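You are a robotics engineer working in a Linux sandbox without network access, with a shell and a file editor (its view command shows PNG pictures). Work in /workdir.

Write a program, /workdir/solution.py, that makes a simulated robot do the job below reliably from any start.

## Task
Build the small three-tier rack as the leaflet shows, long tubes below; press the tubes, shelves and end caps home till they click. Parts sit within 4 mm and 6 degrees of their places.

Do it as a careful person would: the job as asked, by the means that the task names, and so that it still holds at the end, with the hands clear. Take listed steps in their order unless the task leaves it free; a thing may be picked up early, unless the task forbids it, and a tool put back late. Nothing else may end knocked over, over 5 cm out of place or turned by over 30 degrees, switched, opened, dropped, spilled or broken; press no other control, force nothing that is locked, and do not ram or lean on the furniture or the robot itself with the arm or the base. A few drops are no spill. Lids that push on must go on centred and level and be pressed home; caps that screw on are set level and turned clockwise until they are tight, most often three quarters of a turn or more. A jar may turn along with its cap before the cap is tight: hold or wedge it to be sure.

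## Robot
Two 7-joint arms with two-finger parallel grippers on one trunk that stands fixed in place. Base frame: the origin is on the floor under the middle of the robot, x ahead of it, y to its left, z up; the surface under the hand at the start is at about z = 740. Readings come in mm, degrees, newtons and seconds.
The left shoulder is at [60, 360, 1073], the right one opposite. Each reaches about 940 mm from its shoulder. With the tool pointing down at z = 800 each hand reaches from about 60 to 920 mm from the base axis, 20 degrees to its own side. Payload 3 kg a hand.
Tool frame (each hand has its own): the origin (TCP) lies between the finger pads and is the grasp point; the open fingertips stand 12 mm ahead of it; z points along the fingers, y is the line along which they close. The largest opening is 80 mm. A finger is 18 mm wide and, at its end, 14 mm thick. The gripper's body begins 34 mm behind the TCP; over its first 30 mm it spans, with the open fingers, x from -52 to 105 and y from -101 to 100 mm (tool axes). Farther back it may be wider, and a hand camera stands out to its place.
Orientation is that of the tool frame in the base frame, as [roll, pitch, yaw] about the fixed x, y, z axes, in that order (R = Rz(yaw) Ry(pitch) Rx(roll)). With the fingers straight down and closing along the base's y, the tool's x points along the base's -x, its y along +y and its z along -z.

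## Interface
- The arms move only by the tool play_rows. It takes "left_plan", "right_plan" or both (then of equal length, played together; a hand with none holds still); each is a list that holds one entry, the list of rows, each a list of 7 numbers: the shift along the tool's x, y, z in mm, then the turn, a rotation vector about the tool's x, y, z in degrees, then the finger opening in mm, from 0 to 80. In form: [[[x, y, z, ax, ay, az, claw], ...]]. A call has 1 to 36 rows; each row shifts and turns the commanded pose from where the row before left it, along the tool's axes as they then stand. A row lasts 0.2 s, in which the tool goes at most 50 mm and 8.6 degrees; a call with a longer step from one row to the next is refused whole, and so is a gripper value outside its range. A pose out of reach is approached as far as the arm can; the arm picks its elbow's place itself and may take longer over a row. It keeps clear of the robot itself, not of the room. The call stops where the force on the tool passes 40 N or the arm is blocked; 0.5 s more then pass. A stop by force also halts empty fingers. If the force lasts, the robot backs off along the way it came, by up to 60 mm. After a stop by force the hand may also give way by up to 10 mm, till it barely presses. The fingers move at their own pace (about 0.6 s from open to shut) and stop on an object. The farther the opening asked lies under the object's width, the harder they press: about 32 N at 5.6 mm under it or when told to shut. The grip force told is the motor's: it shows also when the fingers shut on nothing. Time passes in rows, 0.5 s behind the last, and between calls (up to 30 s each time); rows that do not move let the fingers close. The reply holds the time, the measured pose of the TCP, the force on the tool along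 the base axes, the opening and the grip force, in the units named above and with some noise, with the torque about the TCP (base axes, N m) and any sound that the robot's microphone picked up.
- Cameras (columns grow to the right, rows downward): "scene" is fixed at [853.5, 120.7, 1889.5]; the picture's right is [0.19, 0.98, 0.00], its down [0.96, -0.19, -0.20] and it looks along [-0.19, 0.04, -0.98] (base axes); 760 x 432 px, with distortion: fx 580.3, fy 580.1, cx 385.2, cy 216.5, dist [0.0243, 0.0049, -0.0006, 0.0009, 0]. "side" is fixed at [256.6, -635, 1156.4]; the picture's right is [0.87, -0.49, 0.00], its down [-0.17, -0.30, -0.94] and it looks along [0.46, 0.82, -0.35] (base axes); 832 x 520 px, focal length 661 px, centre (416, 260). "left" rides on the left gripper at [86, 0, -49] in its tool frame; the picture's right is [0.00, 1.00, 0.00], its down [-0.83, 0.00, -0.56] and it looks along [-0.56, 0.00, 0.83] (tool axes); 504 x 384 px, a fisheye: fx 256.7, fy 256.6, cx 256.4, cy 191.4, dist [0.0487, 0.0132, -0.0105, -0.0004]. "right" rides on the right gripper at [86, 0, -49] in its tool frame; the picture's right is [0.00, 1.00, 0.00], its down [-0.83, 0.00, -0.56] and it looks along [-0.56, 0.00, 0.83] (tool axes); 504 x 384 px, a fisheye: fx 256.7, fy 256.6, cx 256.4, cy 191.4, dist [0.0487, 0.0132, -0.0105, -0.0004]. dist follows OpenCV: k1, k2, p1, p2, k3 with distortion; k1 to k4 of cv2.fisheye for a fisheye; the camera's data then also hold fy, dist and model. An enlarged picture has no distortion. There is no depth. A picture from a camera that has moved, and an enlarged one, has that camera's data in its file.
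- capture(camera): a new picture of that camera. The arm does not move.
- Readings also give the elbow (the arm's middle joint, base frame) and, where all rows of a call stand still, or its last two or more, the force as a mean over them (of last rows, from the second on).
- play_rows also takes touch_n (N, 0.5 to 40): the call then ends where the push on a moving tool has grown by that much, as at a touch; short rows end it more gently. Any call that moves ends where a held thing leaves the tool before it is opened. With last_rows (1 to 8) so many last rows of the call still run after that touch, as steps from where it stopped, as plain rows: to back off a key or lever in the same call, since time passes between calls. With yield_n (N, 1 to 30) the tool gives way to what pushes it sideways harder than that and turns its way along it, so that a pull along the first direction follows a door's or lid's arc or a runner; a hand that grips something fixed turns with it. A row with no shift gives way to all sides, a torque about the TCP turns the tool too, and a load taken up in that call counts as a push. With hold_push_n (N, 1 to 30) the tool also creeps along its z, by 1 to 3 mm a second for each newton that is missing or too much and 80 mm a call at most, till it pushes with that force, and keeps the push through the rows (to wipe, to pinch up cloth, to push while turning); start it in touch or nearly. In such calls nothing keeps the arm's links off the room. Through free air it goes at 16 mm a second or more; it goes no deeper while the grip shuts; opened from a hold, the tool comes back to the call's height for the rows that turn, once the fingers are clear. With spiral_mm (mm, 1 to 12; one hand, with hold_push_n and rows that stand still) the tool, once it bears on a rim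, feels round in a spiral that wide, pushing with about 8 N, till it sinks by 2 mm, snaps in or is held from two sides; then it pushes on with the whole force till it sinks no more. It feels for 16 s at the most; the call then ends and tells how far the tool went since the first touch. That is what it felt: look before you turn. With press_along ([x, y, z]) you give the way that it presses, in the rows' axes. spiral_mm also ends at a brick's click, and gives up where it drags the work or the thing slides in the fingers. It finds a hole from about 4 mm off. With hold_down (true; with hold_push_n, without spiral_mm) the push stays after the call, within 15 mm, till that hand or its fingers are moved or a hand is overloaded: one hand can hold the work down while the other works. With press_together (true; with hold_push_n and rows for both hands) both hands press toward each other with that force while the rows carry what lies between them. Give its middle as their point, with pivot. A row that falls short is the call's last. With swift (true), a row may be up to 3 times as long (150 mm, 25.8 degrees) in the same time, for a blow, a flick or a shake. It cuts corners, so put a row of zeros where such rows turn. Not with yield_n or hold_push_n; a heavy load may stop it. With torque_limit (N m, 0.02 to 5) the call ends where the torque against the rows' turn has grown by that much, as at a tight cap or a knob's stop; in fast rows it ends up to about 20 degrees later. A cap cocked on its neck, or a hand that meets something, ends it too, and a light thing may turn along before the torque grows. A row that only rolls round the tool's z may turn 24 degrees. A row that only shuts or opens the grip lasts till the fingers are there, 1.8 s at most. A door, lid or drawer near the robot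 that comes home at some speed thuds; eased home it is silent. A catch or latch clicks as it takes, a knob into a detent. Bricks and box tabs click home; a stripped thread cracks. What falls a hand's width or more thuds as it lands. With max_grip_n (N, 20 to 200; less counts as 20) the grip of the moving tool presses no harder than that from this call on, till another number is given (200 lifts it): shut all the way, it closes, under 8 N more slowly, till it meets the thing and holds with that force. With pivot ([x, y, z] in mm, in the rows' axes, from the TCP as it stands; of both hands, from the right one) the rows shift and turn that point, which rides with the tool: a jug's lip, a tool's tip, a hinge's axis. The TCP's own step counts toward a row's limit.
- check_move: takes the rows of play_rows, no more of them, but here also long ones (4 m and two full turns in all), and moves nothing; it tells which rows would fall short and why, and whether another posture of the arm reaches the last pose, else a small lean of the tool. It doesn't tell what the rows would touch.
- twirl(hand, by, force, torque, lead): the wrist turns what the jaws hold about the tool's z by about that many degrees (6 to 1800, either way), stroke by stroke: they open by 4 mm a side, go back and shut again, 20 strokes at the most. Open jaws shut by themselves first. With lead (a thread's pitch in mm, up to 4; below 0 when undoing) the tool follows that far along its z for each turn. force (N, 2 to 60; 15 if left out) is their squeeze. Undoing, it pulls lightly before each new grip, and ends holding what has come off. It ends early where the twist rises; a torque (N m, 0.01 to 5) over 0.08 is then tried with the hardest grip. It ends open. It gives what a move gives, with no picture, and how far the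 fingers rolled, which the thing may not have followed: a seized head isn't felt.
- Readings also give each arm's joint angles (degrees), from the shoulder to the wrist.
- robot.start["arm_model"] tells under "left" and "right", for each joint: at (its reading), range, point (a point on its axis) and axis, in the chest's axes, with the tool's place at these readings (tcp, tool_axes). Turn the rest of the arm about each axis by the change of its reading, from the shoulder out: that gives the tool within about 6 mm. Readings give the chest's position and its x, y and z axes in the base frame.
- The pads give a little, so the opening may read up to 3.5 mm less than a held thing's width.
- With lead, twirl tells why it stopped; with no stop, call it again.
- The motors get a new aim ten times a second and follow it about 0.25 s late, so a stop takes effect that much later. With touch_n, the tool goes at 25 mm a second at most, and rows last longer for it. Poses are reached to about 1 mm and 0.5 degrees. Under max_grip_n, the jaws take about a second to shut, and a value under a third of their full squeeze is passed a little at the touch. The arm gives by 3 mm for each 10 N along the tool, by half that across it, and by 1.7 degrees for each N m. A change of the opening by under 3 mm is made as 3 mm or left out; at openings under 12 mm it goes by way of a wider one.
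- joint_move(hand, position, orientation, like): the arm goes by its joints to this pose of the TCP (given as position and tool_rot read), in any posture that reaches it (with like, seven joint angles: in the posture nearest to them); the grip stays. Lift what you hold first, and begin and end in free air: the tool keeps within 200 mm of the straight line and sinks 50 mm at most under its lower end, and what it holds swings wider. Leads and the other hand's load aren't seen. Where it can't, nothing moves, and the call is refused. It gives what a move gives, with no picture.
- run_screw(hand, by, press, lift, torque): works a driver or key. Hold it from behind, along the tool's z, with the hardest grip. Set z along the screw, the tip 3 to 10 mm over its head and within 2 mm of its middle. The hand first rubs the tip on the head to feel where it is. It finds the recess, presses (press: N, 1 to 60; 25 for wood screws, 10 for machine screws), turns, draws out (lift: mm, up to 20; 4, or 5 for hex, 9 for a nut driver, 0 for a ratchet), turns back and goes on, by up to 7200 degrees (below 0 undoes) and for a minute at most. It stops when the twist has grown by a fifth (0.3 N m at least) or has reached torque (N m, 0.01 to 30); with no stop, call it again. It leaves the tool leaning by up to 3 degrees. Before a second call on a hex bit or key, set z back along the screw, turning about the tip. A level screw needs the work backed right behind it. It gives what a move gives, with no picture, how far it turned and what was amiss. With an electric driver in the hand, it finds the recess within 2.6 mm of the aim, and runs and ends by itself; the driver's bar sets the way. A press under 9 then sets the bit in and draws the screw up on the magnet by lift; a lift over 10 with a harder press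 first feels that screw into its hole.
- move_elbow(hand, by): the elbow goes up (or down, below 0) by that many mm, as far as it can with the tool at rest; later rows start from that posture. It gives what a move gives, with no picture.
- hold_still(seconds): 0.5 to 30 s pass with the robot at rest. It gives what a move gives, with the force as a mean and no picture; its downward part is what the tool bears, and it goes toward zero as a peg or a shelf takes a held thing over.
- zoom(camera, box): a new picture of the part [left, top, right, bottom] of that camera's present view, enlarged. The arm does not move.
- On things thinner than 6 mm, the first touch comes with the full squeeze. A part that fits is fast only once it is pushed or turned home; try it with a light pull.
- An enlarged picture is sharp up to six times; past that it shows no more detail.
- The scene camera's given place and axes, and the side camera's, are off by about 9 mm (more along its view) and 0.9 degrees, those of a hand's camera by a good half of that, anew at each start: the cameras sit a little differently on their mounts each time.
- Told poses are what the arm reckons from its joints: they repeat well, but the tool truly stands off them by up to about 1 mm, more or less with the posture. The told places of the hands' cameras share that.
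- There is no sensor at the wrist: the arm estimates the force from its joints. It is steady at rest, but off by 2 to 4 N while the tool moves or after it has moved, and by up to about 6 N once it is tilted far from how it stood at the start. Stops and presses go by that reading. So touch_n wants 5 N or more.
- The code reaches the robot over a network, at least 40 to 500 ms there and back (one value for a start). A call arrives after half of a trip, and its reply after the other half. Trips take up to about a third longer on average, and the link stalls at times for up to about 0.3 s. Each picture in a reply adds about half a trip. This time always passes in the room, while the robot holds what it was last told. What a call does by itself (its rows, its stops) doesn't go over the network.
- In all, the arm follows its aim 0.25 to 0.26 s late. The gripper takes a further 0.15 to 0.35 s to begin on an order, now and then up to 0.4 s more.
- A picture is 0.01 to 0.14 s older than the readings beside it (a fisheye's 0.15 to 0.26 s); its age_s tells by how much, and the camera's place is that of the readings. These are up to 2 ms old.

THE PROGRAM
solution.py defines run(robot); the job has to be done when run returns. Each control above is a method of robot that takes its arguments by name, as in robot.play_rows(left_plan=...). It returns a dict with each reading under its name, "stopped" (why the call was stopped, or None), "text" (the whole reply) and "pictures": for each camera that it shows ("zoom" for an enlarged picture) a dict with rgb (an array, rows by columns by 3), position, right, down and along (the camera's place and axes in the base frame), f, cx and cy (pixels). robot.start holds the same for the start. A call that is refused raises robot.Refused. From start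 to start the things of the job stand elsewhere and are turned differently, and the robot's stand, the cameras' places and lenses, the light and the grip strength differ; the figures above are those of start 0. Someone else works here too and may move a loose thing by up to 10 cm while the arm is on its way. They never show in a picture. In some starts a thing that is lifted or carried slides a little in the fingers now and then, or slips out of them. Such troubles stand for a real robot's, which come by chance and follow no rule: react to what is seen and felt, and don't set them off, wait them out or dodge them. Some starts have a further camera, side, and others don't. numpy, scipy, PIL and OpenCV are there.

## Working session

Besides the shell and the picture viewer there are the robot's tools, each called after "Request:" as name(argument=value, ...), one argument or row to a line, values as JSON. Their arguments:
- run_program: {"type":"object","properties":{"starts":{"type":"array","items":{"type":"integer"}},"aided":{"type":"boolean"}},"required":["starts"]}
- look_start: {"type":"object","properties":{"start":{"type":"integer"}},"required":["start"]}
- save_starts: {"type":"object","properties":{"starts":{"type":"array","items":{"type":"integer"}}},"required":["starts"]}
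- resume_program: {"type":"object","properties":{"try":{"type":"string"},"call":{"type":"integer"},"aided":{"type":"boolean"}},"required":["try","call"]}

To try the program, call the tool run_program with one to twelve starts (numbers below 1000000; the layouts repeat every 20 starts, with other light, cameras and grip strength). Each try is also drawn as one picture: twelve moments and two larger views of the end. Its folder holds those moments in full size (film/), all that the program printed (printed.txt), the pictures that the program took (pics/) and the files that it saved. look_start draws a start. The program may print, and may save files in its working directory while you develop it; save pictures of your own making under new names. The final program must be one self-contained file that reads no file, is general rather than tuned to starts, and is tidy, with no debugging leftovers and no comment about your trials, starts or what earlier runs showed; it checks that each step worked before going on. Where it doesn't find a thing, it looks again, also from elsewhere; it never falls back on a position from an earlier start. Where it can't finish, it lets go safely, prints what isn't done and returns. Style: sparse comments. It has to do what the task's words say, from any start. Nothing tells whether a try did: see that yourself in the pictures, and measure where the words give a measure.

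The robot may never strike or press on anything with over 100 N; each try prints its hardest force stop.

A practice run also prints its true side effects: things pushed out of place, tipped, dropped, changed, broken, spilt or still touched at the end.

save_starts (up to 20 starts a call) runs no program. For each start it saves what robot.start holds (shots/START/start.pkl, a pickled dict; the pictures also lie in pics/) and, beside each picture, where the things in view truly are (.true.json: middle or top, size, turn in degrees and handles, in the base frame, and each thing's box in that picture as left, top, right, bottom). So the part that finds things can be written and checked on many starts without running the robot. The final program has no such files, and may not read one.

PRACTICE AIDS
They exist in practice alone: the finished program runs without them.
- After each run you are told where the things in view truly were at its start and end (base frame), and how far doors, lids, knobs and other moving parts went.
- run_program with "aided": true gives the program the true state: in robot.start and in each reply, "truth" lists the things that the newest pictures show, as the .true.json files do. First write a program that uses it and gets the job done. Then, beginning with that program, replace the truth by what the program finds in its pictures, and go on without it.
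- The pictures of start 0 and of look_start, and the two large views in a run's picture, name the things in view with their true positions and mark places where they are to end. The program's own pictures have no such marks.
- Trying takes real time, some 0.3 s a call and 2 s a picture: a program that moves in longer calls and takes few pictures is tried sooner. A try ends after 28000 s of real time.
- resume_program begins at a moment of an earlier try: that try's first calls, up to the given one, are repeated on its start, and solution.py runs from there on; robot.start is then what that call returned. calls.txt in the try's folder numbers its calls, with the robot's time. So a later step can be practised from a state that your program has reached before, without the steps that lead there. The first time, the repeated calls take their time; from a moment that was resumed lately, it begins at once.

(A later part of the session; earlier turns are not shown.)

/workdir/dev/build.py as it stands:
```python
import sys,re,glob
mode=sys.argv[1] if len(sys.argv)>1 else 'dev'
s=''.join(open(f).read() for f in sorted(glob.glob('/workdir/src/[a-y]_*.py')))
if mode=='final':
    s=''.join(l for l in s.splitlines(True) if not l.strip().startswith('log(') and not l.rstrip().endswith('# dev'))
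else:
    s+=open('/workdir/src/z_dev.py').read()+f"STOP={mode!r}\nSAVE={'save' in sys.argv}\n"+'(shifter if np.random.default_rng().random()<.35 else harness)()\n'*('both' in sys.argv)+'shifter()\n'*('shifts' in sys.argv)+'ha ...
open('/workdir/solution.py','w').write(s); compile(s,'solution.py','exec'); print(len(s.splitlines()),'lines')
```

Request:
run_program(
  starts=[134,135,136,137,138,139],
)

```text
start 134: the program ran to its end; ended at 1025 s after 472 calls; force stops 0; side effects: none; picture: runs/040_start134/film.png
truly, at the start (base frame, mm): black rack shelf middle [690.0, 272.0, 759.0], turned 87.0 degrees; stiff side panel middle [428.0, 31.0, 766.0], turned -31.0 degrees; stiff side panel middle [583.0, -6.0, 766.0], turned -153.0 degrees; stiff side panel middle [479.0, -139.0, 766.0], turned 86.0 degrees; stiff side panel middle [499.0, -219.0, 766.0], turned -118.0 degrees; long rack tube middle [750.0, 45.0, 807.0], turned -93.0 degrees; long rack tube middle [748.0, -3.0, 807.0], turned -93.0 degrees; long rack tube middle [746.0, -51.0, 807.0], turned -93.0 degrees; long rack tube middle [744.0, -99.0, 807.0], turned -93.0 degrees; blue rack shelf middle [652.0, 539.0, 759.0], turned -72.0 degrees; short rack tube middle [702.0, 47.0, 790.0], turned -93.0 degrees; short rack tube middle [700.0, -1.0, 790.0], turned -93.0 degrees; short rack tube middle [698.0, -49.0, 790.0], turned -93.0 degrees; short rack tube middle [696.0, -97.0, 790.0], turned -93.0 degrees; red rack shelf middle [453.0, 509.0, 759.0], turned -96.0 degrees; end cap middle [362.0, 300.0, 750.0], turned 141.0 degrees
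truly, at the end (base frame, mm): black rack shelf middle [509.0, 1.0, 759.0], turned 90.0 degrees; stiff side panel middle [508.0, 106.0, 804.0], turned 90.0 degrees; stiff side panel middle [509.0, 106.0, 939.0], turned -90.0 degrees; stiff side panel middle [511.0, -103.0, 939.0], turned 90.0 degrees; stiff side panel middle [510.0, -104.0, 804.0], turned -90.0 degrees; long rack tube middle [561.0, 107.0, 827.0], turned -161.0 degrees; long rack tube middle [457.0, 106.0, 827.0], turned -101.0 degrees; long rack tube middle [458.0, -104.0, 827.0], turned -100.0 degrees; long rack tube middle [562.0, -103.0, 827.0], turned -110.0 degrees; blue rack shelf middle [509.0, 1.0, 894.0], turned -90.0 degrees; short rack tube middle [458.0, -104.0, 944.0], turned -99.0 degrees; short rack tube middle [562.0, -103.0, 944.0], turned -111.0 degrees; short rack tube middle [561.0, 107.0, 944.0], turned -89.0 degrees; short rack tube middle [457.0, 106.0, 944.0], turned -70.0 degrees; red rack shelf middle [509.0, 1.0, 994.0], turned -90.0 degrees; end cap middle [458.0, -104.0, 1018.0], turned 102.0 degrees
Trouble: the side panel left the fingers
The rack is built.

start 135: the program ran to its end; ended at 1032 s after 506 calls; force stops 0; side effects: none; picture: runs/040_start135/film.png
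truly, at the start (base frame, mm): black rack shelf middle [526.0, 177.0, 759.0], turned 100.0 degrees; stiff side panel middle [329.0, -155.0, 766.0], turned -180.0 degrees; stiff side panel middle [407.0, -20.0, 766.0], turned 126.0 degrees; stiff side panel middle [448.0, -144.0, 766.0], turned 114.0 degrees; stiff side panel middle [511.0, -23.0, 766.0], turned -6.0 degrees; long rack tube middle [709.0, -143.0, 807.0], turned -111.0 degrees; long rack tube middle [692.0, -188.0, 807.0], turned -111.0 degrees; long rack tube middle [675.0, -233.0, 807.0], turned -111.0 degrees; long rack tube middle [658.0, -278.0, 807.0], turned -111.0 degrees; blue rack shelf middle [724.0, 464.0, 759.0], turned 89.0 degrees; short rack tube middle [665.0, -126.0, 790.0], turned -111.0 degrees; short rack tube middle [647.0, -171.0, 790.0], turned -111.0 degrees; short rack tube middle [630.0, -216.0, 790.0], turned -111.0 degrees; short rack tube middle [613.0, -260.0, 790.0], turned -111.0 degrees; red rack shelf middle [428.0, 462.0, 759.0], turned -92.0 degrees; end cap middle [394.0, 270.0, 750.0], turned -19.0 degrees
truly, at the end (base frame, mm): black rack shelf middle [509.0, 21.0, 759.0], turned 76.0 degrees; stiff side panel middle [535.0, 123.0, 804.0], turned -104.0 degrees; stiff side panel middle [484.0, -81.0, 939.0], turned 76.0 degrees; stiff side panel middle [484.0, -80.0, 804.0], turned 76.0 degrees; stiff side panel middle [533.0, 123.0, 939.0], turned 76.0 degrees; long rack tube middle [585.0, 111.0, 827.0], turned -96.0 degrees; long rack tube middle [484.0, 136.0, 827.0], turned -106.0 degrees; long rack tube middle [534.0, -93.0, 827.0], turned -106.0 degrees; long rack tube middle [433.0, -68.0, 827.0], turned -84.0 degrees; blue rack shelf middle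 [509.0, 21.0, 894.0], turned 76.0 degrees; short rack tube middle [534.0, -93.0, 944.0], turned -134.0 degrees; short rack tube middle [433.0, -68.0, 944.0], turned -93.0 degrees; short rack tube middle [585.0, 111.0, 944.0], turned -124.0 degrees; short rack tube middle [484.0, 136.0, 944.0], turned -82.0 degrees; red rack shelf middle [509.0, 21.0, 994.0], turned -104.0 degrees; end cap middle [584.0, 111.0, 1018.0], turned -22.0 degrees
Trouble: the side panel left the fingers
Trouble: the blue shelf isn't where it was
The rack is built.

start 136: the program ran to its end; ended at 806 s after 413 calls; force stops 0; side effects: none; picture: runs/040_start136/film.png
truly, at the start (base frame, mm): black rack shelf middle [666.0, 102.0, 759.0], turned -90.0 degrees; stiff side panel middle [513.0, -69.0, 766.0], turned 122.0 degrees; stiff side panel middle [814.0, -278.0, 766.0], turned 177.0 degrees; stiff side panel middle [510.0, -328.0, 766.0], turned -73.0 degrees; stiff side panel middle [530.0, 70.0, 766.0], turned -120.0 degrees; long rack tube middle [668.0, -133.0, 807.0], turned -89.0 degrees; long rack tube middle [668.0, -181.0, 807.0], turned -89.0 degrees; long rack tube middle [669.0, -229.0, 807.0], turned -89.0 degrees; long rack tube middle [669.0, -277.0, 807.0], turned -89.0 degrees; blue rack shelf middle [634.0, 424.0, 759.0], turned -85.0 degrees; short rack tube middle [620.0, -134.0, 790.0], turned -89.0 degrees; short rack tube middle [620.0, -182.0, 790.0], turned -89.0 degrees; short rack tube middle [621.0, -230.0, 790.0], turned -89.0 degrees; short rack tube middle [621.0, -278.0, 790.0], turned -89.0 degrees; red rack shelf middle [462.0, 429.0, 759.0], turned -98.0 degrees; end cap middle [477.0, 221.0, 750.0], turned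 141.0 degrees
truly, at the end (base frame, mm): black rack shelf middle [490.0, 4.0, 759.0], turned -136.0 degrees; stiff side panel middle [414.0, -69.0, 804.0], turned 44.0 degrees; stiff side panel middle [414.0, -69.0, 939.0], turned 44.0 degrees; stiff side panel middle [564.0, 76.0, 804.0], turned -136.0 degrees; stiff side panel middle [565.0, 76.0, 939.0], turned -136.0 degrees; long rack tube middle [601.0, 39.0, 827.0], turned -107.0 degrees; long rack tube middle [529.0, 114.0, 827.0], turned -127.0 degrees; long rack tube middle [450.0, -107.0, 827.0], turned -107.0 degrees; long rack tube middle [378.0, -32.0, 827.0], turned -26.0 degrees; blue rack shelf middle [490.0, 4.0, 894.0], turned -136.0 degrees; short rack tube middle [601.0, 39.0, 944.0], turned -97.0 degrees; short rack tube middle [529.0, 114.0, 944.0], turned -56.0 degrees; short rack tube middle [450.0, -107.0, 944.0], turned -106.0 degrees; short rack tube middle [378.0, -32.0, 944.0], turned -26.0 degrees; red rack shelf middle [490.0, 4.0, 994.0], turned -136.0 degrees; end cap middle [529.0, 114.0, 1018.0], turned 116.0 degrees
The rack is built.

start 137: the program ran to its end; ended at 931 s after 424 calls; force stops 0; side effects: none; picture: runs/040_start137/film.png
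truly, at the start (base frame, mm): black rack shelf middle [723.0, 158.0, 759.0], turned 177.0 degrees; stiff side panel middle [653.0, 30.0, 766.0], turned -111.0 degrees; stiff side panel middle [605.0, -303.0, 766.0], turned -95.0 degrees; stiff side panel middle [535.0, -132.0, 766.0], turned -178.0 degrees; stiff side panel middle [477.0, -228.0, 766.0], turned 172.0 degrees; long rack tube middle [714.0, -84.0, 807.0], turned -79.0 degrees; long rack tube middle [724.0, -131.0, 807.0], turned -79.0 degrees; long rack tube middle [733.0, -178.0, 807.0], turned -79.0 degrees; long rack tube middle [743.0, -225.0, 807.0], turned -79.0 degrees; blue rack shelf middle [758.0, 501.0, 759.0], turned 14.0 degrees; short rack tube middle [667.0, -93.0, 790.0], turned -79.0 degrees; short rack tube middle [677.0, -140.0, 790.0], turned -79.0 degrees; short rack tube middle [686.0, -187.0, 790.0], turned -79.0 degrees; short rack tube middle [695.0, -234.0, 790.0], turned -79.0 degrees; red rack shelf middle [517.0, 443.0, 759.0], turned -75.0 degrees; end cap middle [652.0, 341.0, 750.0], turned -13.0 degrees
truly, at the end (base frame, mm): black rack shelf middle [513.0, 0.0, 759.0], turned 90.0 degrees; stiff side panel middle [513.0, 104.0, 939.0], turned -90.0 degrees; stiff side panel middle [514.0, -105.0, 804.0], turned -91.0 degrees; stiff side panel middle [514.0, -105.0, 939.0], turned 90.0 degrees; stiff side panel middle [513.0, 104.0, 804.0], turned 89.0 degrees; long rack tube middle [565.0, 105.0, 827.0], turned -102.0 degrees; long rack tube middle [461.0, 105.0, 827.0], turned -92.0 degrees; long rack tube middle [566.0, -105.0, 827.0], turned -120.0 degrees; long rack tube middle [462.0, -105.0, 827.0], turned -59.0 degrees; blue rack shelf middle [513.0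, 0.0, 894.0], turned -90.0 degrees; short rack tube middle [461.0, 105.0, 944.0], turned -60.0 degrees; short rack tube middle [462.0, -105.0, 944.0], turned -70.0 degrees; short rack tube middle [565.0, 105.0, 944.0], turned -91.0 degrees; short rack tube middle [566.0, -105.0, 944.0], turned -109.0 degrees; red rack shelf middle [513.0, 0.0, 994.0], turned -90.0 degrees; end cap middle [565.0, 105.0, 1018.0], turned -32.0 degrees
The rack is built.

start 138: the program ran to its end; ended at 898 s after 461 calls; force stops 0; side effects: none; picture: runs/040_start138/film.png
truly, at the start (base frame, mm): black rack shelf middle [689.0, 132.0, 759.0], turned -91.0 degrees; stiff side panel middle [592.0, -170.0, 766.0], turned 6.0 degrees; stiff side panel middle [566.0, -77.0, 766.0], turned 95.0 degrees; stiff side panel middle [460.0, -129.0, 766.0], turned -5.0 degrees; stiff side panel middle [531.0, -268.0, 766.0], turned -13.0 degrees; long rack tube middle [782.0, -89.0, 807.0], turned -70.0 degrees; long rack tube middle [798.0, -134.0, 807.0], turned -70.0 degrees; long rack tube middle [814.0, -179.0, 807.0], turned -70.0 degrees; long rack tube middle [831.0, -224.0, 807.0], turned -70.0 degrees; blue rack shelf middle [791.0, 414.0, 759.0], turned -111.0 degrees; short rack tube middle [737.0, -105.0, 790.0], turned -70.0 degrees; short rack tube middle [753.0, -150.0, 790.0], turned -70.0 degrees; short rack tube middle [769.0, -195.0, 790.0], turned -70.0 degrees; short rack tube middle [785.0, -240.0, 790.0], turned -70.0 degrees; red rack shelf middle [591.0, 430.0, 759.0], turned -87.0 degrees; end cap middle [492.0, 280.0, 750.0], turned 13.0 degrees
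truly, at the end (base frame, mm): black rack shelf middle [544.0, 0.0, 759.0], turned -91.0 degrees; stiff side panel middle [543.0, -105.0, 804.0], turned -90.0 degrees; stiff side panel middle [545.0, 106.0, 939.0], turned 90.0 degrees; stiff side panel middle [543.0, -105.0, 939.0], turned -91.0 degrees; stiff side panel middle [545.0, 105.0, 804.0], turned -91.0 degrees; long rack tube middle [597.0, 105.0, 827.0], turned -101.0 degrees; long rack tube middle [493.0, 106.0, 827.0], turned 10.0 degrees; long rack tube middle [595.0, -105.0, 827.0], turned -21.0 degrees; long rack tube middle [491.0, -104.0, 827.0], turned -49.0 degrees; blue rack shelf middle [544.0, 0.0, 894.0], turned -91.0 degrees; short rack tube middle [491.0, -104.0, 944.0], turned -61.0 degrees; short rack tube middle [595.0, -105.0, 944.0], turned -10.0 degrees; short rack tube middle [494.0, 106.0, 944.0], turned 10.0 degrees; short rack tube middle [598.0, 105.0, 944.0], turned 1.0 degrees; red rack shelf middle [544.0, 0.0, 994.0], turned -91.0 degrees; end cap middle [597.0, 105.0, 1018.0], turned 3.0 degrees
Trouble: the end cap isn't where it was
The rack is built.

start 139: the program ran to its end; ended at 1245 s after 675 calls; force stops 0; side effects: none; picture: runs/040_start139/film.png
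truly, at the start (base frame, mm): black rack shelf middle [716.0, 186.0, 759.0], turned -6.0 degrees; stiff side panel middle [584.0, -64.0, 766.0], turned 61.0 degrees; stiff side panel middle [709.0, 53.0, 766.0], turned 77.0 degrees; stiff side panel middle [544.0, -148.0, 766.0], turned -111.0 degrees; stiff side panel middle [628.0, -274.0, 766.0], turned 83.0 degrees; long rack tube middle [830.0, -92.0, 807.0], turned -101.0 degrees; long rack tube middle [821.0, -139.0, 807.0], turned -101.0 degrees; long rack tube middle [812.0, -186.0, 807.0], turned -101.0 degrees; long rack tube middle [803.0, -233.0, 807.0], turned -101.0 degrees; blue rack shelf middle [786.0, 463.0, 759.0], turned 103.0 degrees; short rack tube middle [783.0, -83.0, 790.0], turned -101.0 degrees; short rack tube middle [774.0, -130.0, 790.0], turned -101.0 degrees; short rack tube middle [765.0, -177.0, 790.0], turned -101.0 degrees; short rack tube middle [756.0, -224.0, 790.0], turned -101.0 degrees; red rack shelf middle [613.0, 437.0, 759.0], turned -85.0 degrees; end cap middle [525.0, 230.0, 750.0], turned 10.0 degrees
truly, at the end (base frame, mm): black rack shelf middle [553.0, -96.0, 759.0], turned 91.0 degrees; stiff side panel middle [551.0, 8.0, 939.0], turned 91.0 degrees; stiff side panel middle [551.0, 9.0, 804.0], turned 91.0 degrees; stiff side panel middle [555.0, -201.0, 804.0], turned -89.0 degrees; stiff side panel middle [556.0, -201.0, 939.0], turned 91.0 degrees; long rack tube middle [503.0, -202.0, 827.0], turned -99.0 degrees; long rack tube middle [607.0, -200.0, 827.0], turned -109.0 degrees; long rack tube middle [499.0, 8.0, 827.0], turned -89.0 degrees; long rack tube middle [603.0, 10.0, 827.0], turned -111.0 degrees; blue rack shelf middle [553.0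, -96.0, 894.0], turned -89.0 degrees; short rack tube middle [504.0, -202.0, 944.0], turned -108.0 degrees; short rack tube middle [608.0, -200.0, 944.0], turned -120.0 degrees; short rack tube middle [603.0, 10.0, 944.0], turned -110.0 degrees; short rack tube middle [499.0, 8.0, 944.0], turned -88.0 degrees; red rack shelf middle [553.0, -96.0, 994.0], turned 91.0 degrees; end cap middle [499.0, 8.0, 1018.0], turned 12.0 degrees
Trouble: the rack isn't where it was
Trouble: the rack isn't where it was
Trouble: the rack isn't where it was
Trouble: the long tube had to be put back
Trouble: the end cap won't go onto its seat
Trouble: the end cap won't go onto its seat
Trouble: the end cap won't go onto its seat
Trouble: the end cap had to be put back
The rack is built.
```

View /workdir/runs/040_start139/film.png

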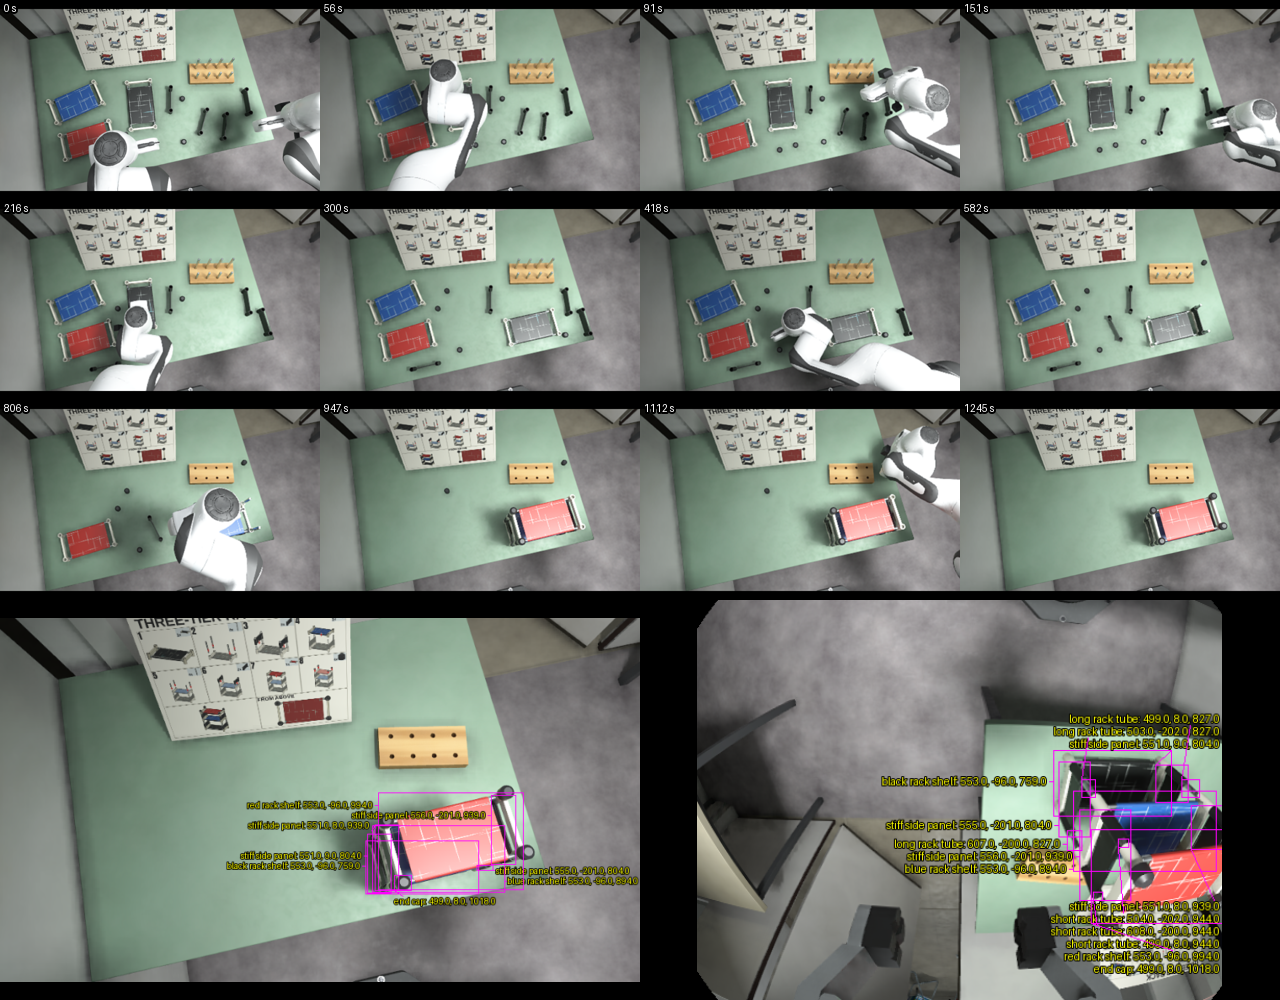

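```bash
cd /workdir; ls runs/040_start139 ; ls runs/040_start139/film; ls runs/040_start139/pics | grep png | wc -l;  ls runs/040_start139/pics | grep png | tr '\n' ' ' | head -c 5000; echo; cat dev/tile.py; cat src/z_dev.py
```

```text
calls.txt
film
film.png
pics
printed.txt
solution.py
00_0s.png
01_56s.png
02_91s.png
03_151s.png
04_216s.png
05_300s.png
06_418s.png
07_582s.png
08_806s.png
09_947s.png
10_1112s.png
11_1245s.png
126
000_left.png 000_right.png 000_scene.png 000_side.png 004_left.png 008_left.png 011_left.png 015_left.png 020_right.png 023_right.png 027_right.png 030_right.png 035_zoom.png 039_zoom.png 043_zoom.png 048_zoom.png 055_zoom.png 059_zoom.png 063_zoom.png 068_zoom.png 072_zoom.png 081_zoom.png 092_zoom.png 102_zoom.png 111_zoom.png 119_zoom.png 126_zoom.png 135_zoom.png 145_zoom.png 154_zoom.png 163_zoom.png 171_zoom.png 180_zoom.png 188_zoom.png 191_right.png 194_right.png 198_zoom.png 208_right.png 212_right.png 215_right.png 218_right.png 222_left.png 225_left.png 229_left.png 232_left.png 238_zoom.png 245_zoom.png 253_zoom.png 260_zoom.png 268_zoom.png 275_zoom.png 283_zoom.png 291_zoom.png 299_zoom.png 306_zoom.png 314_zoom.png 321_zoom.png 329_zoom.png 336_zoom.png 340_zoom.png 346_zoom.png 354_zoom.png 358_zoom.png 362_zoom.png 371_zoom.png 373_zoom.png 375_zoom.png 389_zoom.png 396_zoom.png 404_zoom.png 412_zoom.png 420_zoom.png 427_zoom.png 434_zoom.png 441_zoom.png 451_zoom.png 459_zoom.png 464_zoom.png 469_zoom.png 476_zoom.png 480_zoom.png 485_zoom.png 493_zoom.png 495_zoom.png 497_zoom.png 508_zoom.png 515_zoom.png 522_zoom.png 529_zoom.png 539_zoom.png 546_zoom.png 551_zoom.png 556_zoom.png 561_zoom.png 566_zoom.png 572_zoom.png 577_right.png 580_zoom.png 585_zoom.png 590_zoom.png 595_zoom.png 600_zoom.png 605_zoom.png 611_right.png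 614_zoom.png 619_zoom.png 624_zoom.png 629_zoom.png 634_zoom.png 639_zoom.png 645_zoom.png 654_right.png 657_right.png 660_right.png 663_right.png 668_left.png 671_left.png 674_left.png 678_left.png 683_zoom.png 691_zoom.png 696_zoom.png 701_zoom.png 709_zoom.png 717_zoom.png 722_zoom.png 
import cv2,sys,numpy as np
# tile.py out cols width files...
out,cols,w=sys.argv[1],int(sys.argv[2]),int(sys.argv[3]); ims=[]
for f in sys.argv[4:]:
    im=cv2.imread(f); im=cv2.resize(im,(w,int(im.shape[0]*w/im.shape[1])),interpolation=cv2.INTER_AREA if im.shape[1]>w else cv2.INTER_CUBIC)
    cv2.putText(im,f.split('/')[-1][:-4],(4,16),0,0.5,(0,255,255),1); ims.append(im)
h=max(i.shape[0] for i in ims); ims=[np.pad(i,((0,h-i.shape[0]),(0,0),(0,0))) for i in ims]
while len(ims)%cols: ims.append(np.zeros_like(ims[0]))
cv2.imwrite(out,np.vstack([np.hstack(ims[i:i+cols]) for i in range(0,len(ims),cols)]))

import pickle, time, sys, os
np.set_printoptions(precision=2, suppress=True, linewidth=200)
LOG = open('log.txt', 'w')
T0, COUNT, CLOCK, TRUTH = time.time(), [0], [0], {}
def log(*a): print(f'[{CLOCK[0]:.0f}|{time.time()-T0:.0f}]', *[x if isinstance(x, (str, bool)) else np.round(x, 2) for x in a], flush=True, file=LOG)
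def trace(arm, goal, options):
    r = arm.reading; CLOCK[0] = r['time_s']; e = untwist(inv(goal) @ arm.pose)
    extra = {k: v for k, v in r.items() if not k.startswith(('left', 'right', 'chest')) and k not in ('text', 'pictures', 'time_s', 'stopped', 'truth') and not k.startswith(('hardest', 'stops so'))}
    q = arm.read('joint angles')
    if extra or r['stopped'] or norm(e[:3]) > 2.5 or norm(e[3:]) > 1 or abs(q[4]) > 45:
        log('   ..', arm.side, arm.pose[:3, 3], e, arm.read('force'), arm.read('grip_width'), (r['stopped'] or '')[:90], str(extra or '')[:200], str(q) if abs(q[4]) > 45 else '')
def show(view, tag, quality, *items):
    COUNT[0] += 1; im = np.ascontiguousarray(view.picture['rgb'][:, :, ::-1])
    for model, T in items:
        P, _ = view.outline(model, T)
        for u in view.project(apply(T, P)): cv2.circle(im, (int(u[0] * 16), int(u[1] * 16)), 12, (0, 255, 255), -1, cv2.LINE_AA, 4)
    cv2.putText(im, f'{quality:.2f}', (4, im.shape[0] - 8), 0, .6, (255, 0, 255), 2)
    cv2.imwrite(f'o{COUNT[0]:03d}_{tag}.jpg', im); log('   pic', f'o{COUNT[0]:03d}_{tag}')
    if SAVE: pickle.dump((view.picture, view.tool, view.error.copy(), view.fingers[0][0].lo[1], [T for _, T in items]), open(f'o{COUNT[0]:03d}_{tag}.pkl', 'wb'))
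def map_picture(S, room):
    im = np.dstack([S.layer('dark', 26), S.layer('table', 0) * .4 + room.top * .3, S.layer('wood', 24) * .5 + S.layer('red', 24)]) * 255; return np.ascontiguousarray(im.clip(0, 255).astype(np.uint8))
def show_world(job, im):
    w = job.world; COUNT[0] += 1; im = im.copy()
    for p in w.parts + ([w.rack.deck] if w.rack else []):
        c = (apply(p.T, p.kind.box.corners()[[0, 2, 6, 4]])[:, :2] - ORIGIN) / CELL; cv2.polylines(im, [np.int32(c[:, ::-1].round())], True, (255, 255, 255), 1)
    cv2.imwrite(f'o{COUNT[0]:03d}_map.png', im[::-1, ::-1])
    log('WORLD', f'o{COUNT[0]:03d}', str([(p.kind.name[:5], *np.round(p.xy).astype(int).tolist()) for p in w.parts]))
def keep_views(job, views):
    pickle.dump(([(v.picture, v.tool, 0 if v.error is job.arms[0].error else 1) for v in views], [a.error for a in job.arms], TRUTH), open(f'survey{COUNT[0]:03d}.pkl', 'wb'))
def checkpoint(job, views):
    w = job.world; pickle.dump((w.room.top, [(p.kind.name, p.T) for p in w.parts], TRUTH), open('world.pkl', 'wb'))
    if STOP == 'survey': raise Trouble('checkpoint')
def versus(kind, T, tool=None):
    c = apply(T, [0, 0, kind.height / 2]); ts = [t for t in LAST if all(w in t['name'] for w in kind.name.split())]
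    if not ts: return '-'
    t = min(ts, key=lambda t: norm(t['centre'] - c)); d = t['centre'] - c
    if norm(d) > 120: return '-'
    if tool is not None: d = d @ tool[:3, :3]
    return f"T{np.round(d, 1)} tilt {t['tilt']}/{lean_of(T):.1f} dyaw {wrap(t['yaw'] - yaw_of(T), 180):.0f}"
class Spy:
    def __init__(s, r): s.r = r
    def __getattr__(s, k):
        f = getattr(s.r, k)
        if not callable(f) or k == 'Refused': return f
        def g(**a):
            r = f(**a)
            if k in ('capture', 'zoom'):
                for t in r.get('truth') or []: TRUTH[(t['name'], tuple(t['centre']))] = t
                LAST[:] = r.get('truth') or []
            return r
        return g
LAST = []
_run = run
def run(robot):
    try: _run(Spy(robot))
    except Exception:
        import traceback; traceback.print_exc(file=LOG); LOG.flush(); print('CRASH', traceback.format_exc().splitlines()[-1])
    import resource; log('MEM', resource.getrusage(resource.RUSAGE_SELF).ru_maxrss // 1024, time.process_time())

# practice harness: lets go of a load on purpose to exercise the recovery
def harness():
    rng = np.random.default_rng(); left = [4]
    chance = {CAP: .3, PANEL: .3, LONG: .06, SHORT: .06, BLACK: .2, BLUE: .2, RED: .2}
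    _pick, _play = Job.pick, Arm.play
    def pick(self, move):
        move.arm.fuse = None
        if left[0] and move.grip not in TOPPLED.values() and rng.random() < chance[move.part.kind]:
            move.arm.fuse = int(rng.integers(2, 22))
        _pick(self, move)
    def play(self, poses, **options):
        if self.load and getattr(self, 'fuse', None) is not None and 'touch_n' not in options:
            if len(poses) <= self.fuse: self.fuse -= len(poses)
            else:
                k, self.fuse = self.fuse, None; left[0] -= 1; batch = poses[:k + 3]
                rows = [[*map(float, untwist(inv(a) @ b)), 0.0 if i < k else float(self.grip.widths[1] + 6)] for i, (a, b) in enumerate(zip([self.pose] + batch, batch))]
                self.robot.play_rows(**{self.side + '_plan': [rows]})
                self.reading = self.robot.hold_still(seconds=.5)
                log('DROP', self.load.kind.name, self.pose[:3, 3]); self.pushing_at = None
                return _play(self, [self.pose])
        return _play(self, poses, **options)
    Job.pick, Arm.play = pick, play

def shifter():
    _step, at = Job.step, [[14, 13], [7, 6], [4, 3, 2]]
    rng = np.random.default_rng(); at = [int(rng.choice(a)) for a in at]
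    def step(self):
        if len(self.todo) in at and not self.to_press:
            at.remove(len(self.todo)); self.just_surveyed = True; log('SHIFT', len(self.todo)); return self.shift_rack()
        return _step(self)
    Job.step = step

def righter():
    toppler({PANEL: 1, LONG: 1}, True)
    _step, first = Job.step, [1]
    def step(self):
        if first and self.world.rack:
            first.pop(); moves = []
            for cap in self.world.of(CAP):
                fake = Part(CAP, cap.T @ resting(CAP, 180))
                moves.append((self.planner.pass_on(self.world.without(cap).with_part(fake), fake, self.world.rack.deck), cap, fake))
            move, cap, fake = min(moves, key=lambda m: m[0].cost)
            self.world = self.world.without(cap).with_part(fake)
            _find, _meas = Job.find_part, Job.measure_load
            def find(s, arm, part): _find(s, arm, cap); part.T = flat(*cap.xy, TABLE, yaw_of(part.T)) @ resting(CAP, 180)
            Job.find_part, Job.measure_load = find, lambda *a: None
            try: self.pick(move); move = self.hand_over(move); n = len(self.world.parts); self.set_down(move.arm, move.goal)
            finally: Job.find_part, Job.measure_load = _find, _meas
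            log('DROP upturned cap'); cap = self.world.parts[-1]; self.world = self.world.without(cap); self.inspect(cap); return
        if len(self.todo) <= 12: self.todo = []; return
        return _step(self)
    Job.step = step

def toppler(chance={CAP: .2, PANEL: .4, LONG: .04, SHORT: .04}, once=False):
    rng = np.random.default_rng(); left = [2]
    _pick, _play = Job.pick, Arm.play
    def pick(self, move):
        move.arm.fuse = None
        if left[0] and move.grip in GRIPS.values() and rng.random() < chance.get(move.part.kind, 0):
            move.arm.fuse = int(rng.integers(7, 16))
        _pick(self, move)
    def play(self, poses, **options):
        if self.load and getattr(self, 'fuse', None) is not None and 'touch_n' not in options:
            if len(poses) <= self.fuse: self.fuse -= len(poses)
            else:
                k, self.fuse = self.fuse, None; left[0] -= 1; kind = self.load.kind
                if once: chance[kind] = 0
                if k: _play(self, poses[:k])
                side = rng.choice([-1, 1]); turn = [7 * side, 0, 0] if kind is PANEL else [0, -8, 0]; n = 4 if kind in (PANEL, LONG, SHORT) else 6
                up = list(-self.pose[2, :3] * -25); go = lambda rows: self.robot.play_rows(**{self.side + '_plan': [[[float(v) for v in r] for r in rows]]})
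                w = self.grip.widths[1] + 14
                go([[0, 0, 0, *turn, 0]] * n); go([[0] * 6 + [w]] * 4)
                go([[0, 0, 0, *-np.array(turn), w]] * n); go([[0] * 7])
                self.reading = self.robot.hold_still(seconds=.5)
                log('DROP', kind.name, self.pose[:3, 3]); self.pushing_at = None
                return _play(self, [self.pose])
        return _play(self, poses, **options)
    Job.pick, Arm.play = pick, play
```

```bash
cd /workdir; R=runs/040_start139; python3 dev/tile.py /tmp/a.png 3 500 $R/pics/{539,546,551,572,580,645,683,691,696,701,709,717,722}_zoom.png $R/film/11_1245s.png $R/pics/577_right.png;  python3 dev/tile.py /tmp/b.png 3 500 $R/pics/{171,180,188,198,238,245}_zoom.png $R/pics/{191,194}_right.png; cat $R/pics/546_zoom.json | head -c 1200
```

```text
{"position": [415.9, -236.4, 1090.3], "right": [-0.3719, 0.9283, -0.0064], "down": [0.6823, 0.278, 0.6761], "along": [0.6294, 0.2471, -0.7368], "f": 353.5, "cx": 247.4, "cy": 187.8, "age_s": 0.18}
```

View /tmp/a.png

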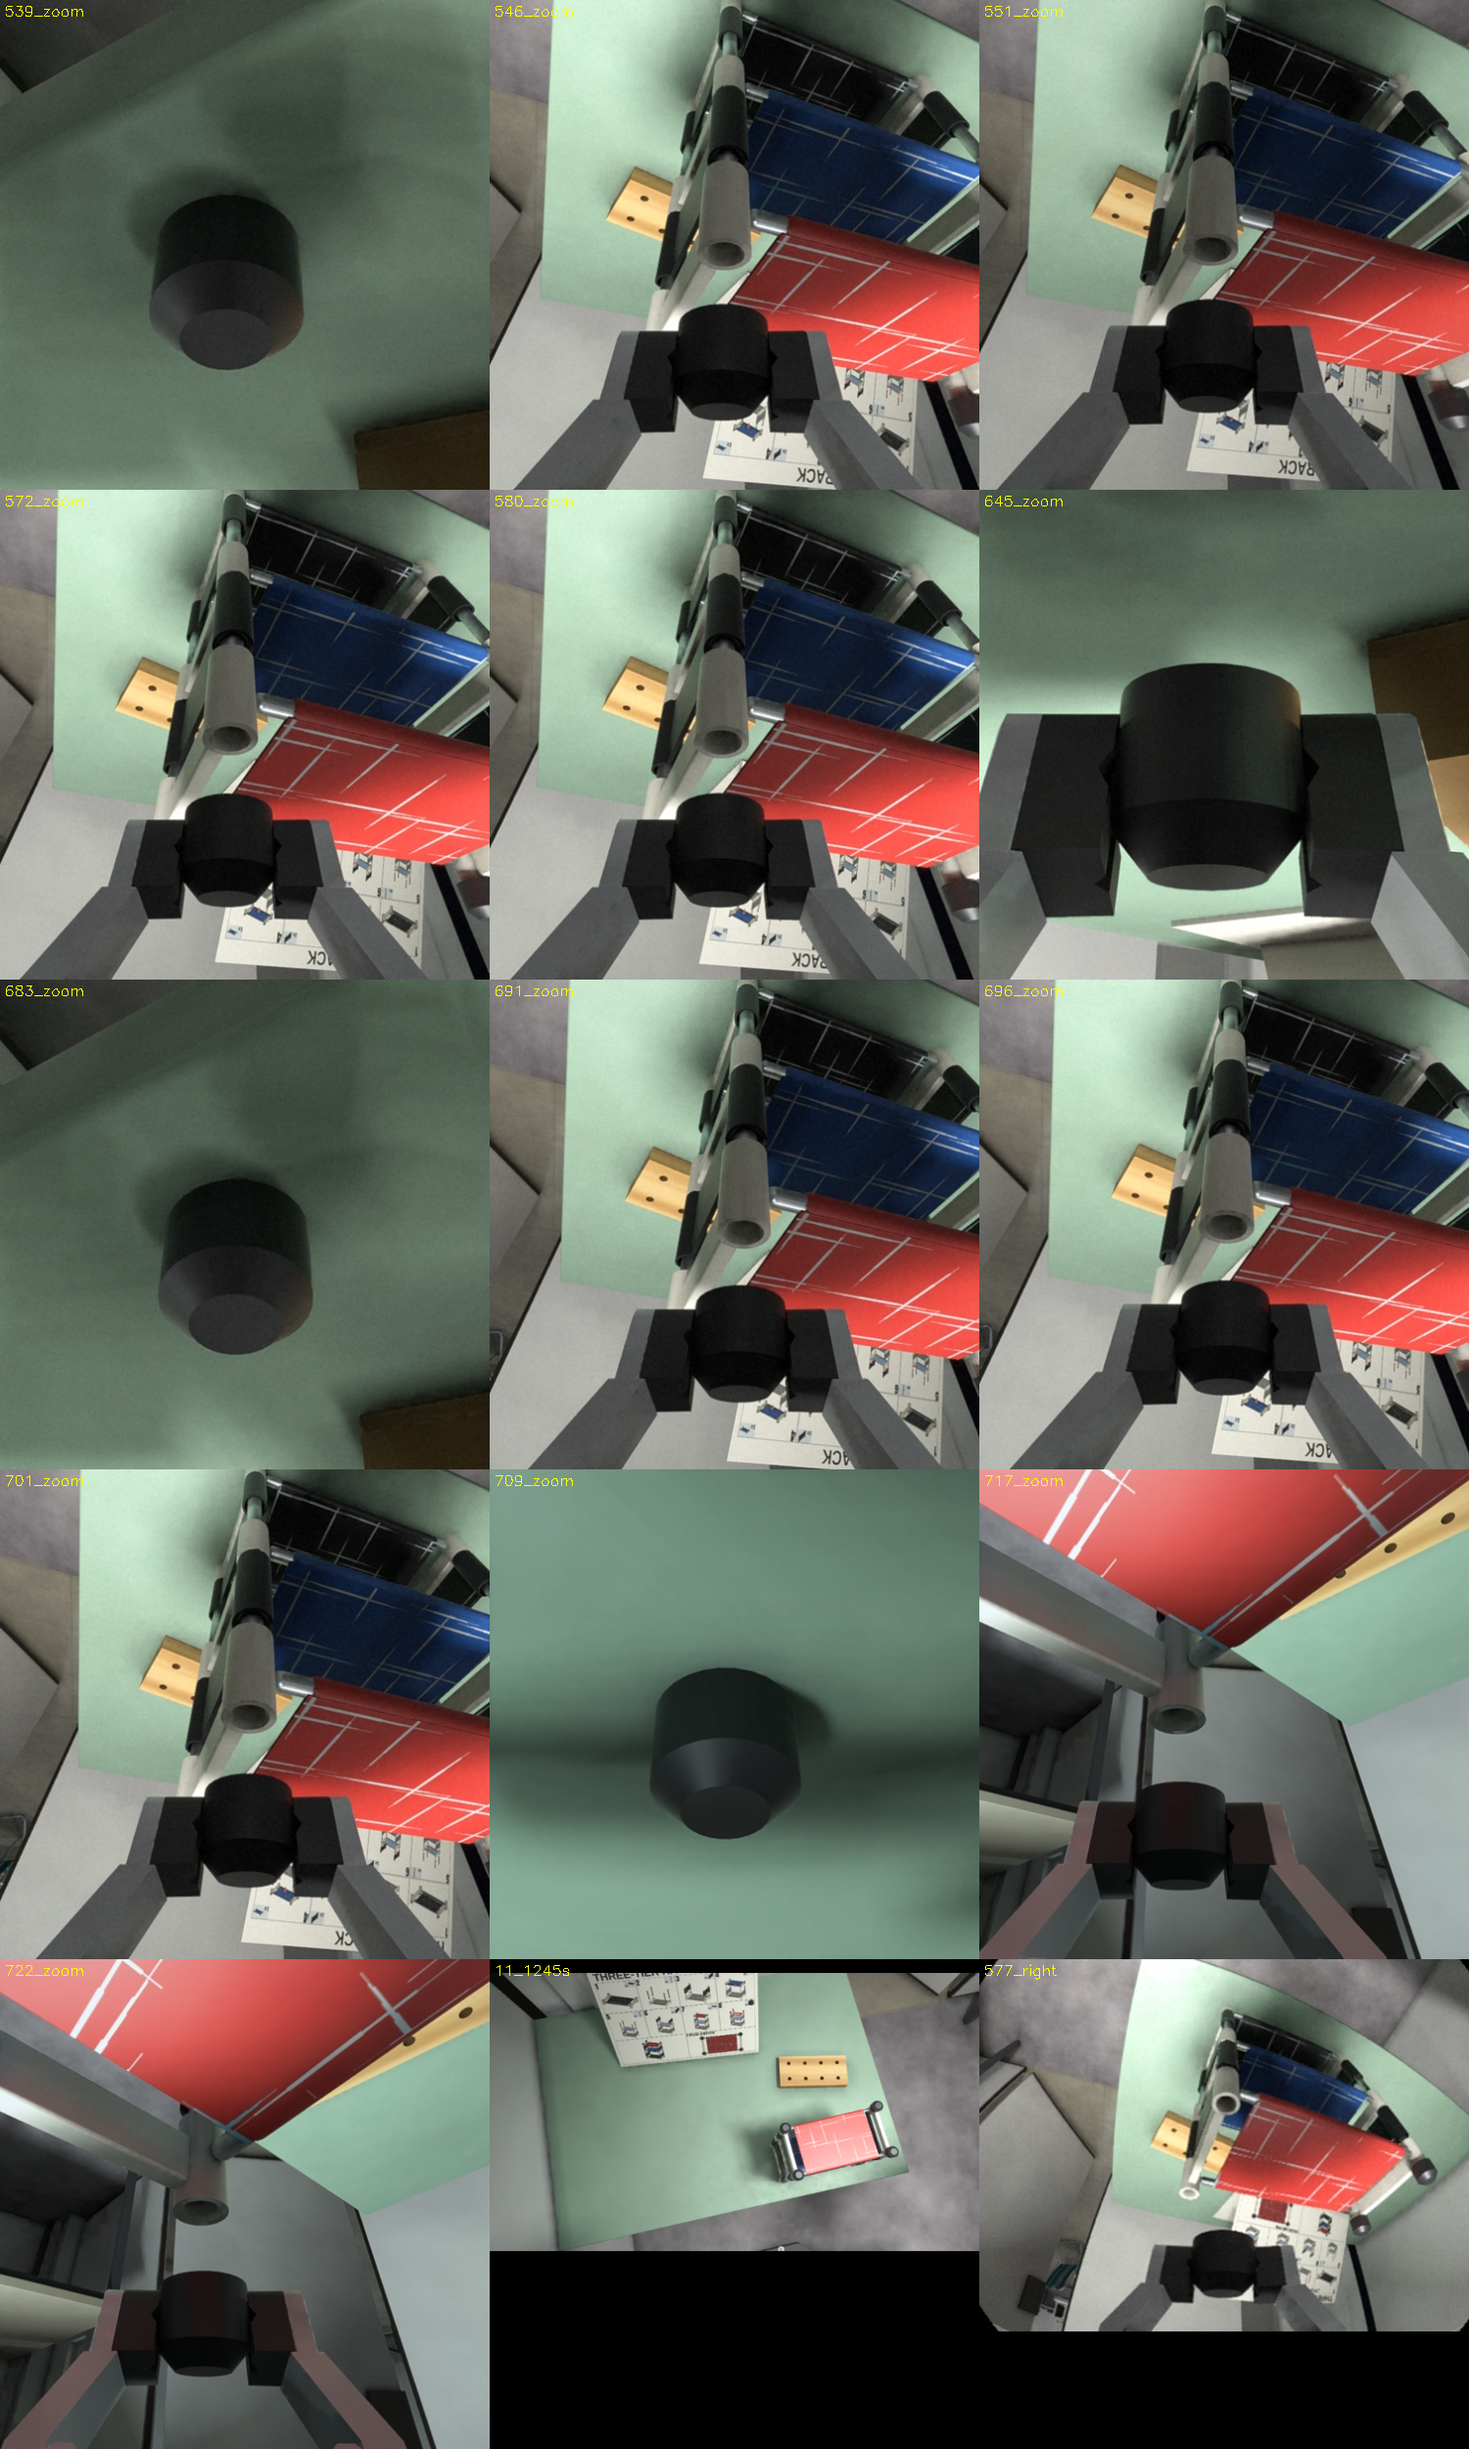

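View /tmp/b.png

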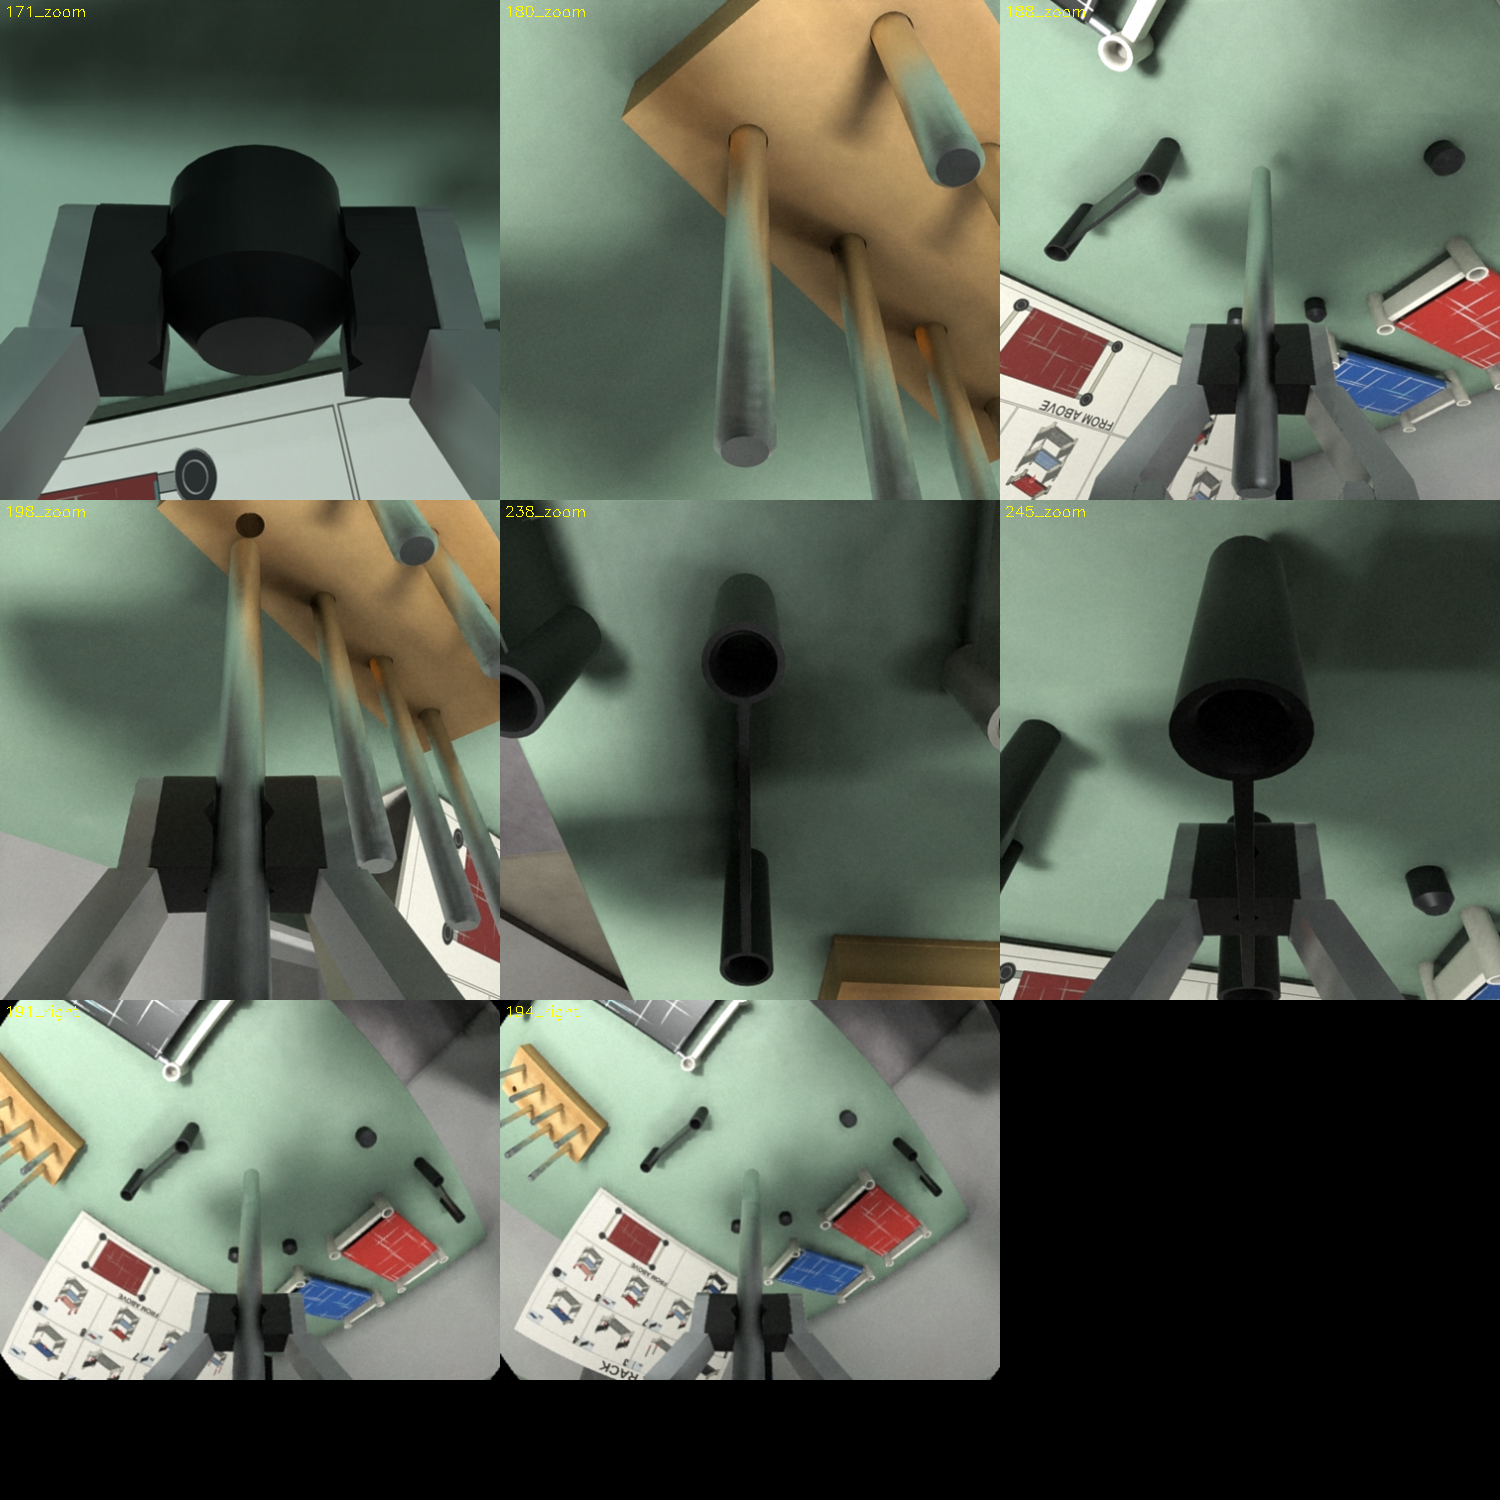

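```bash
cd /workdir; python3 dev/build.py dev save
```

```text
2087 lines
```

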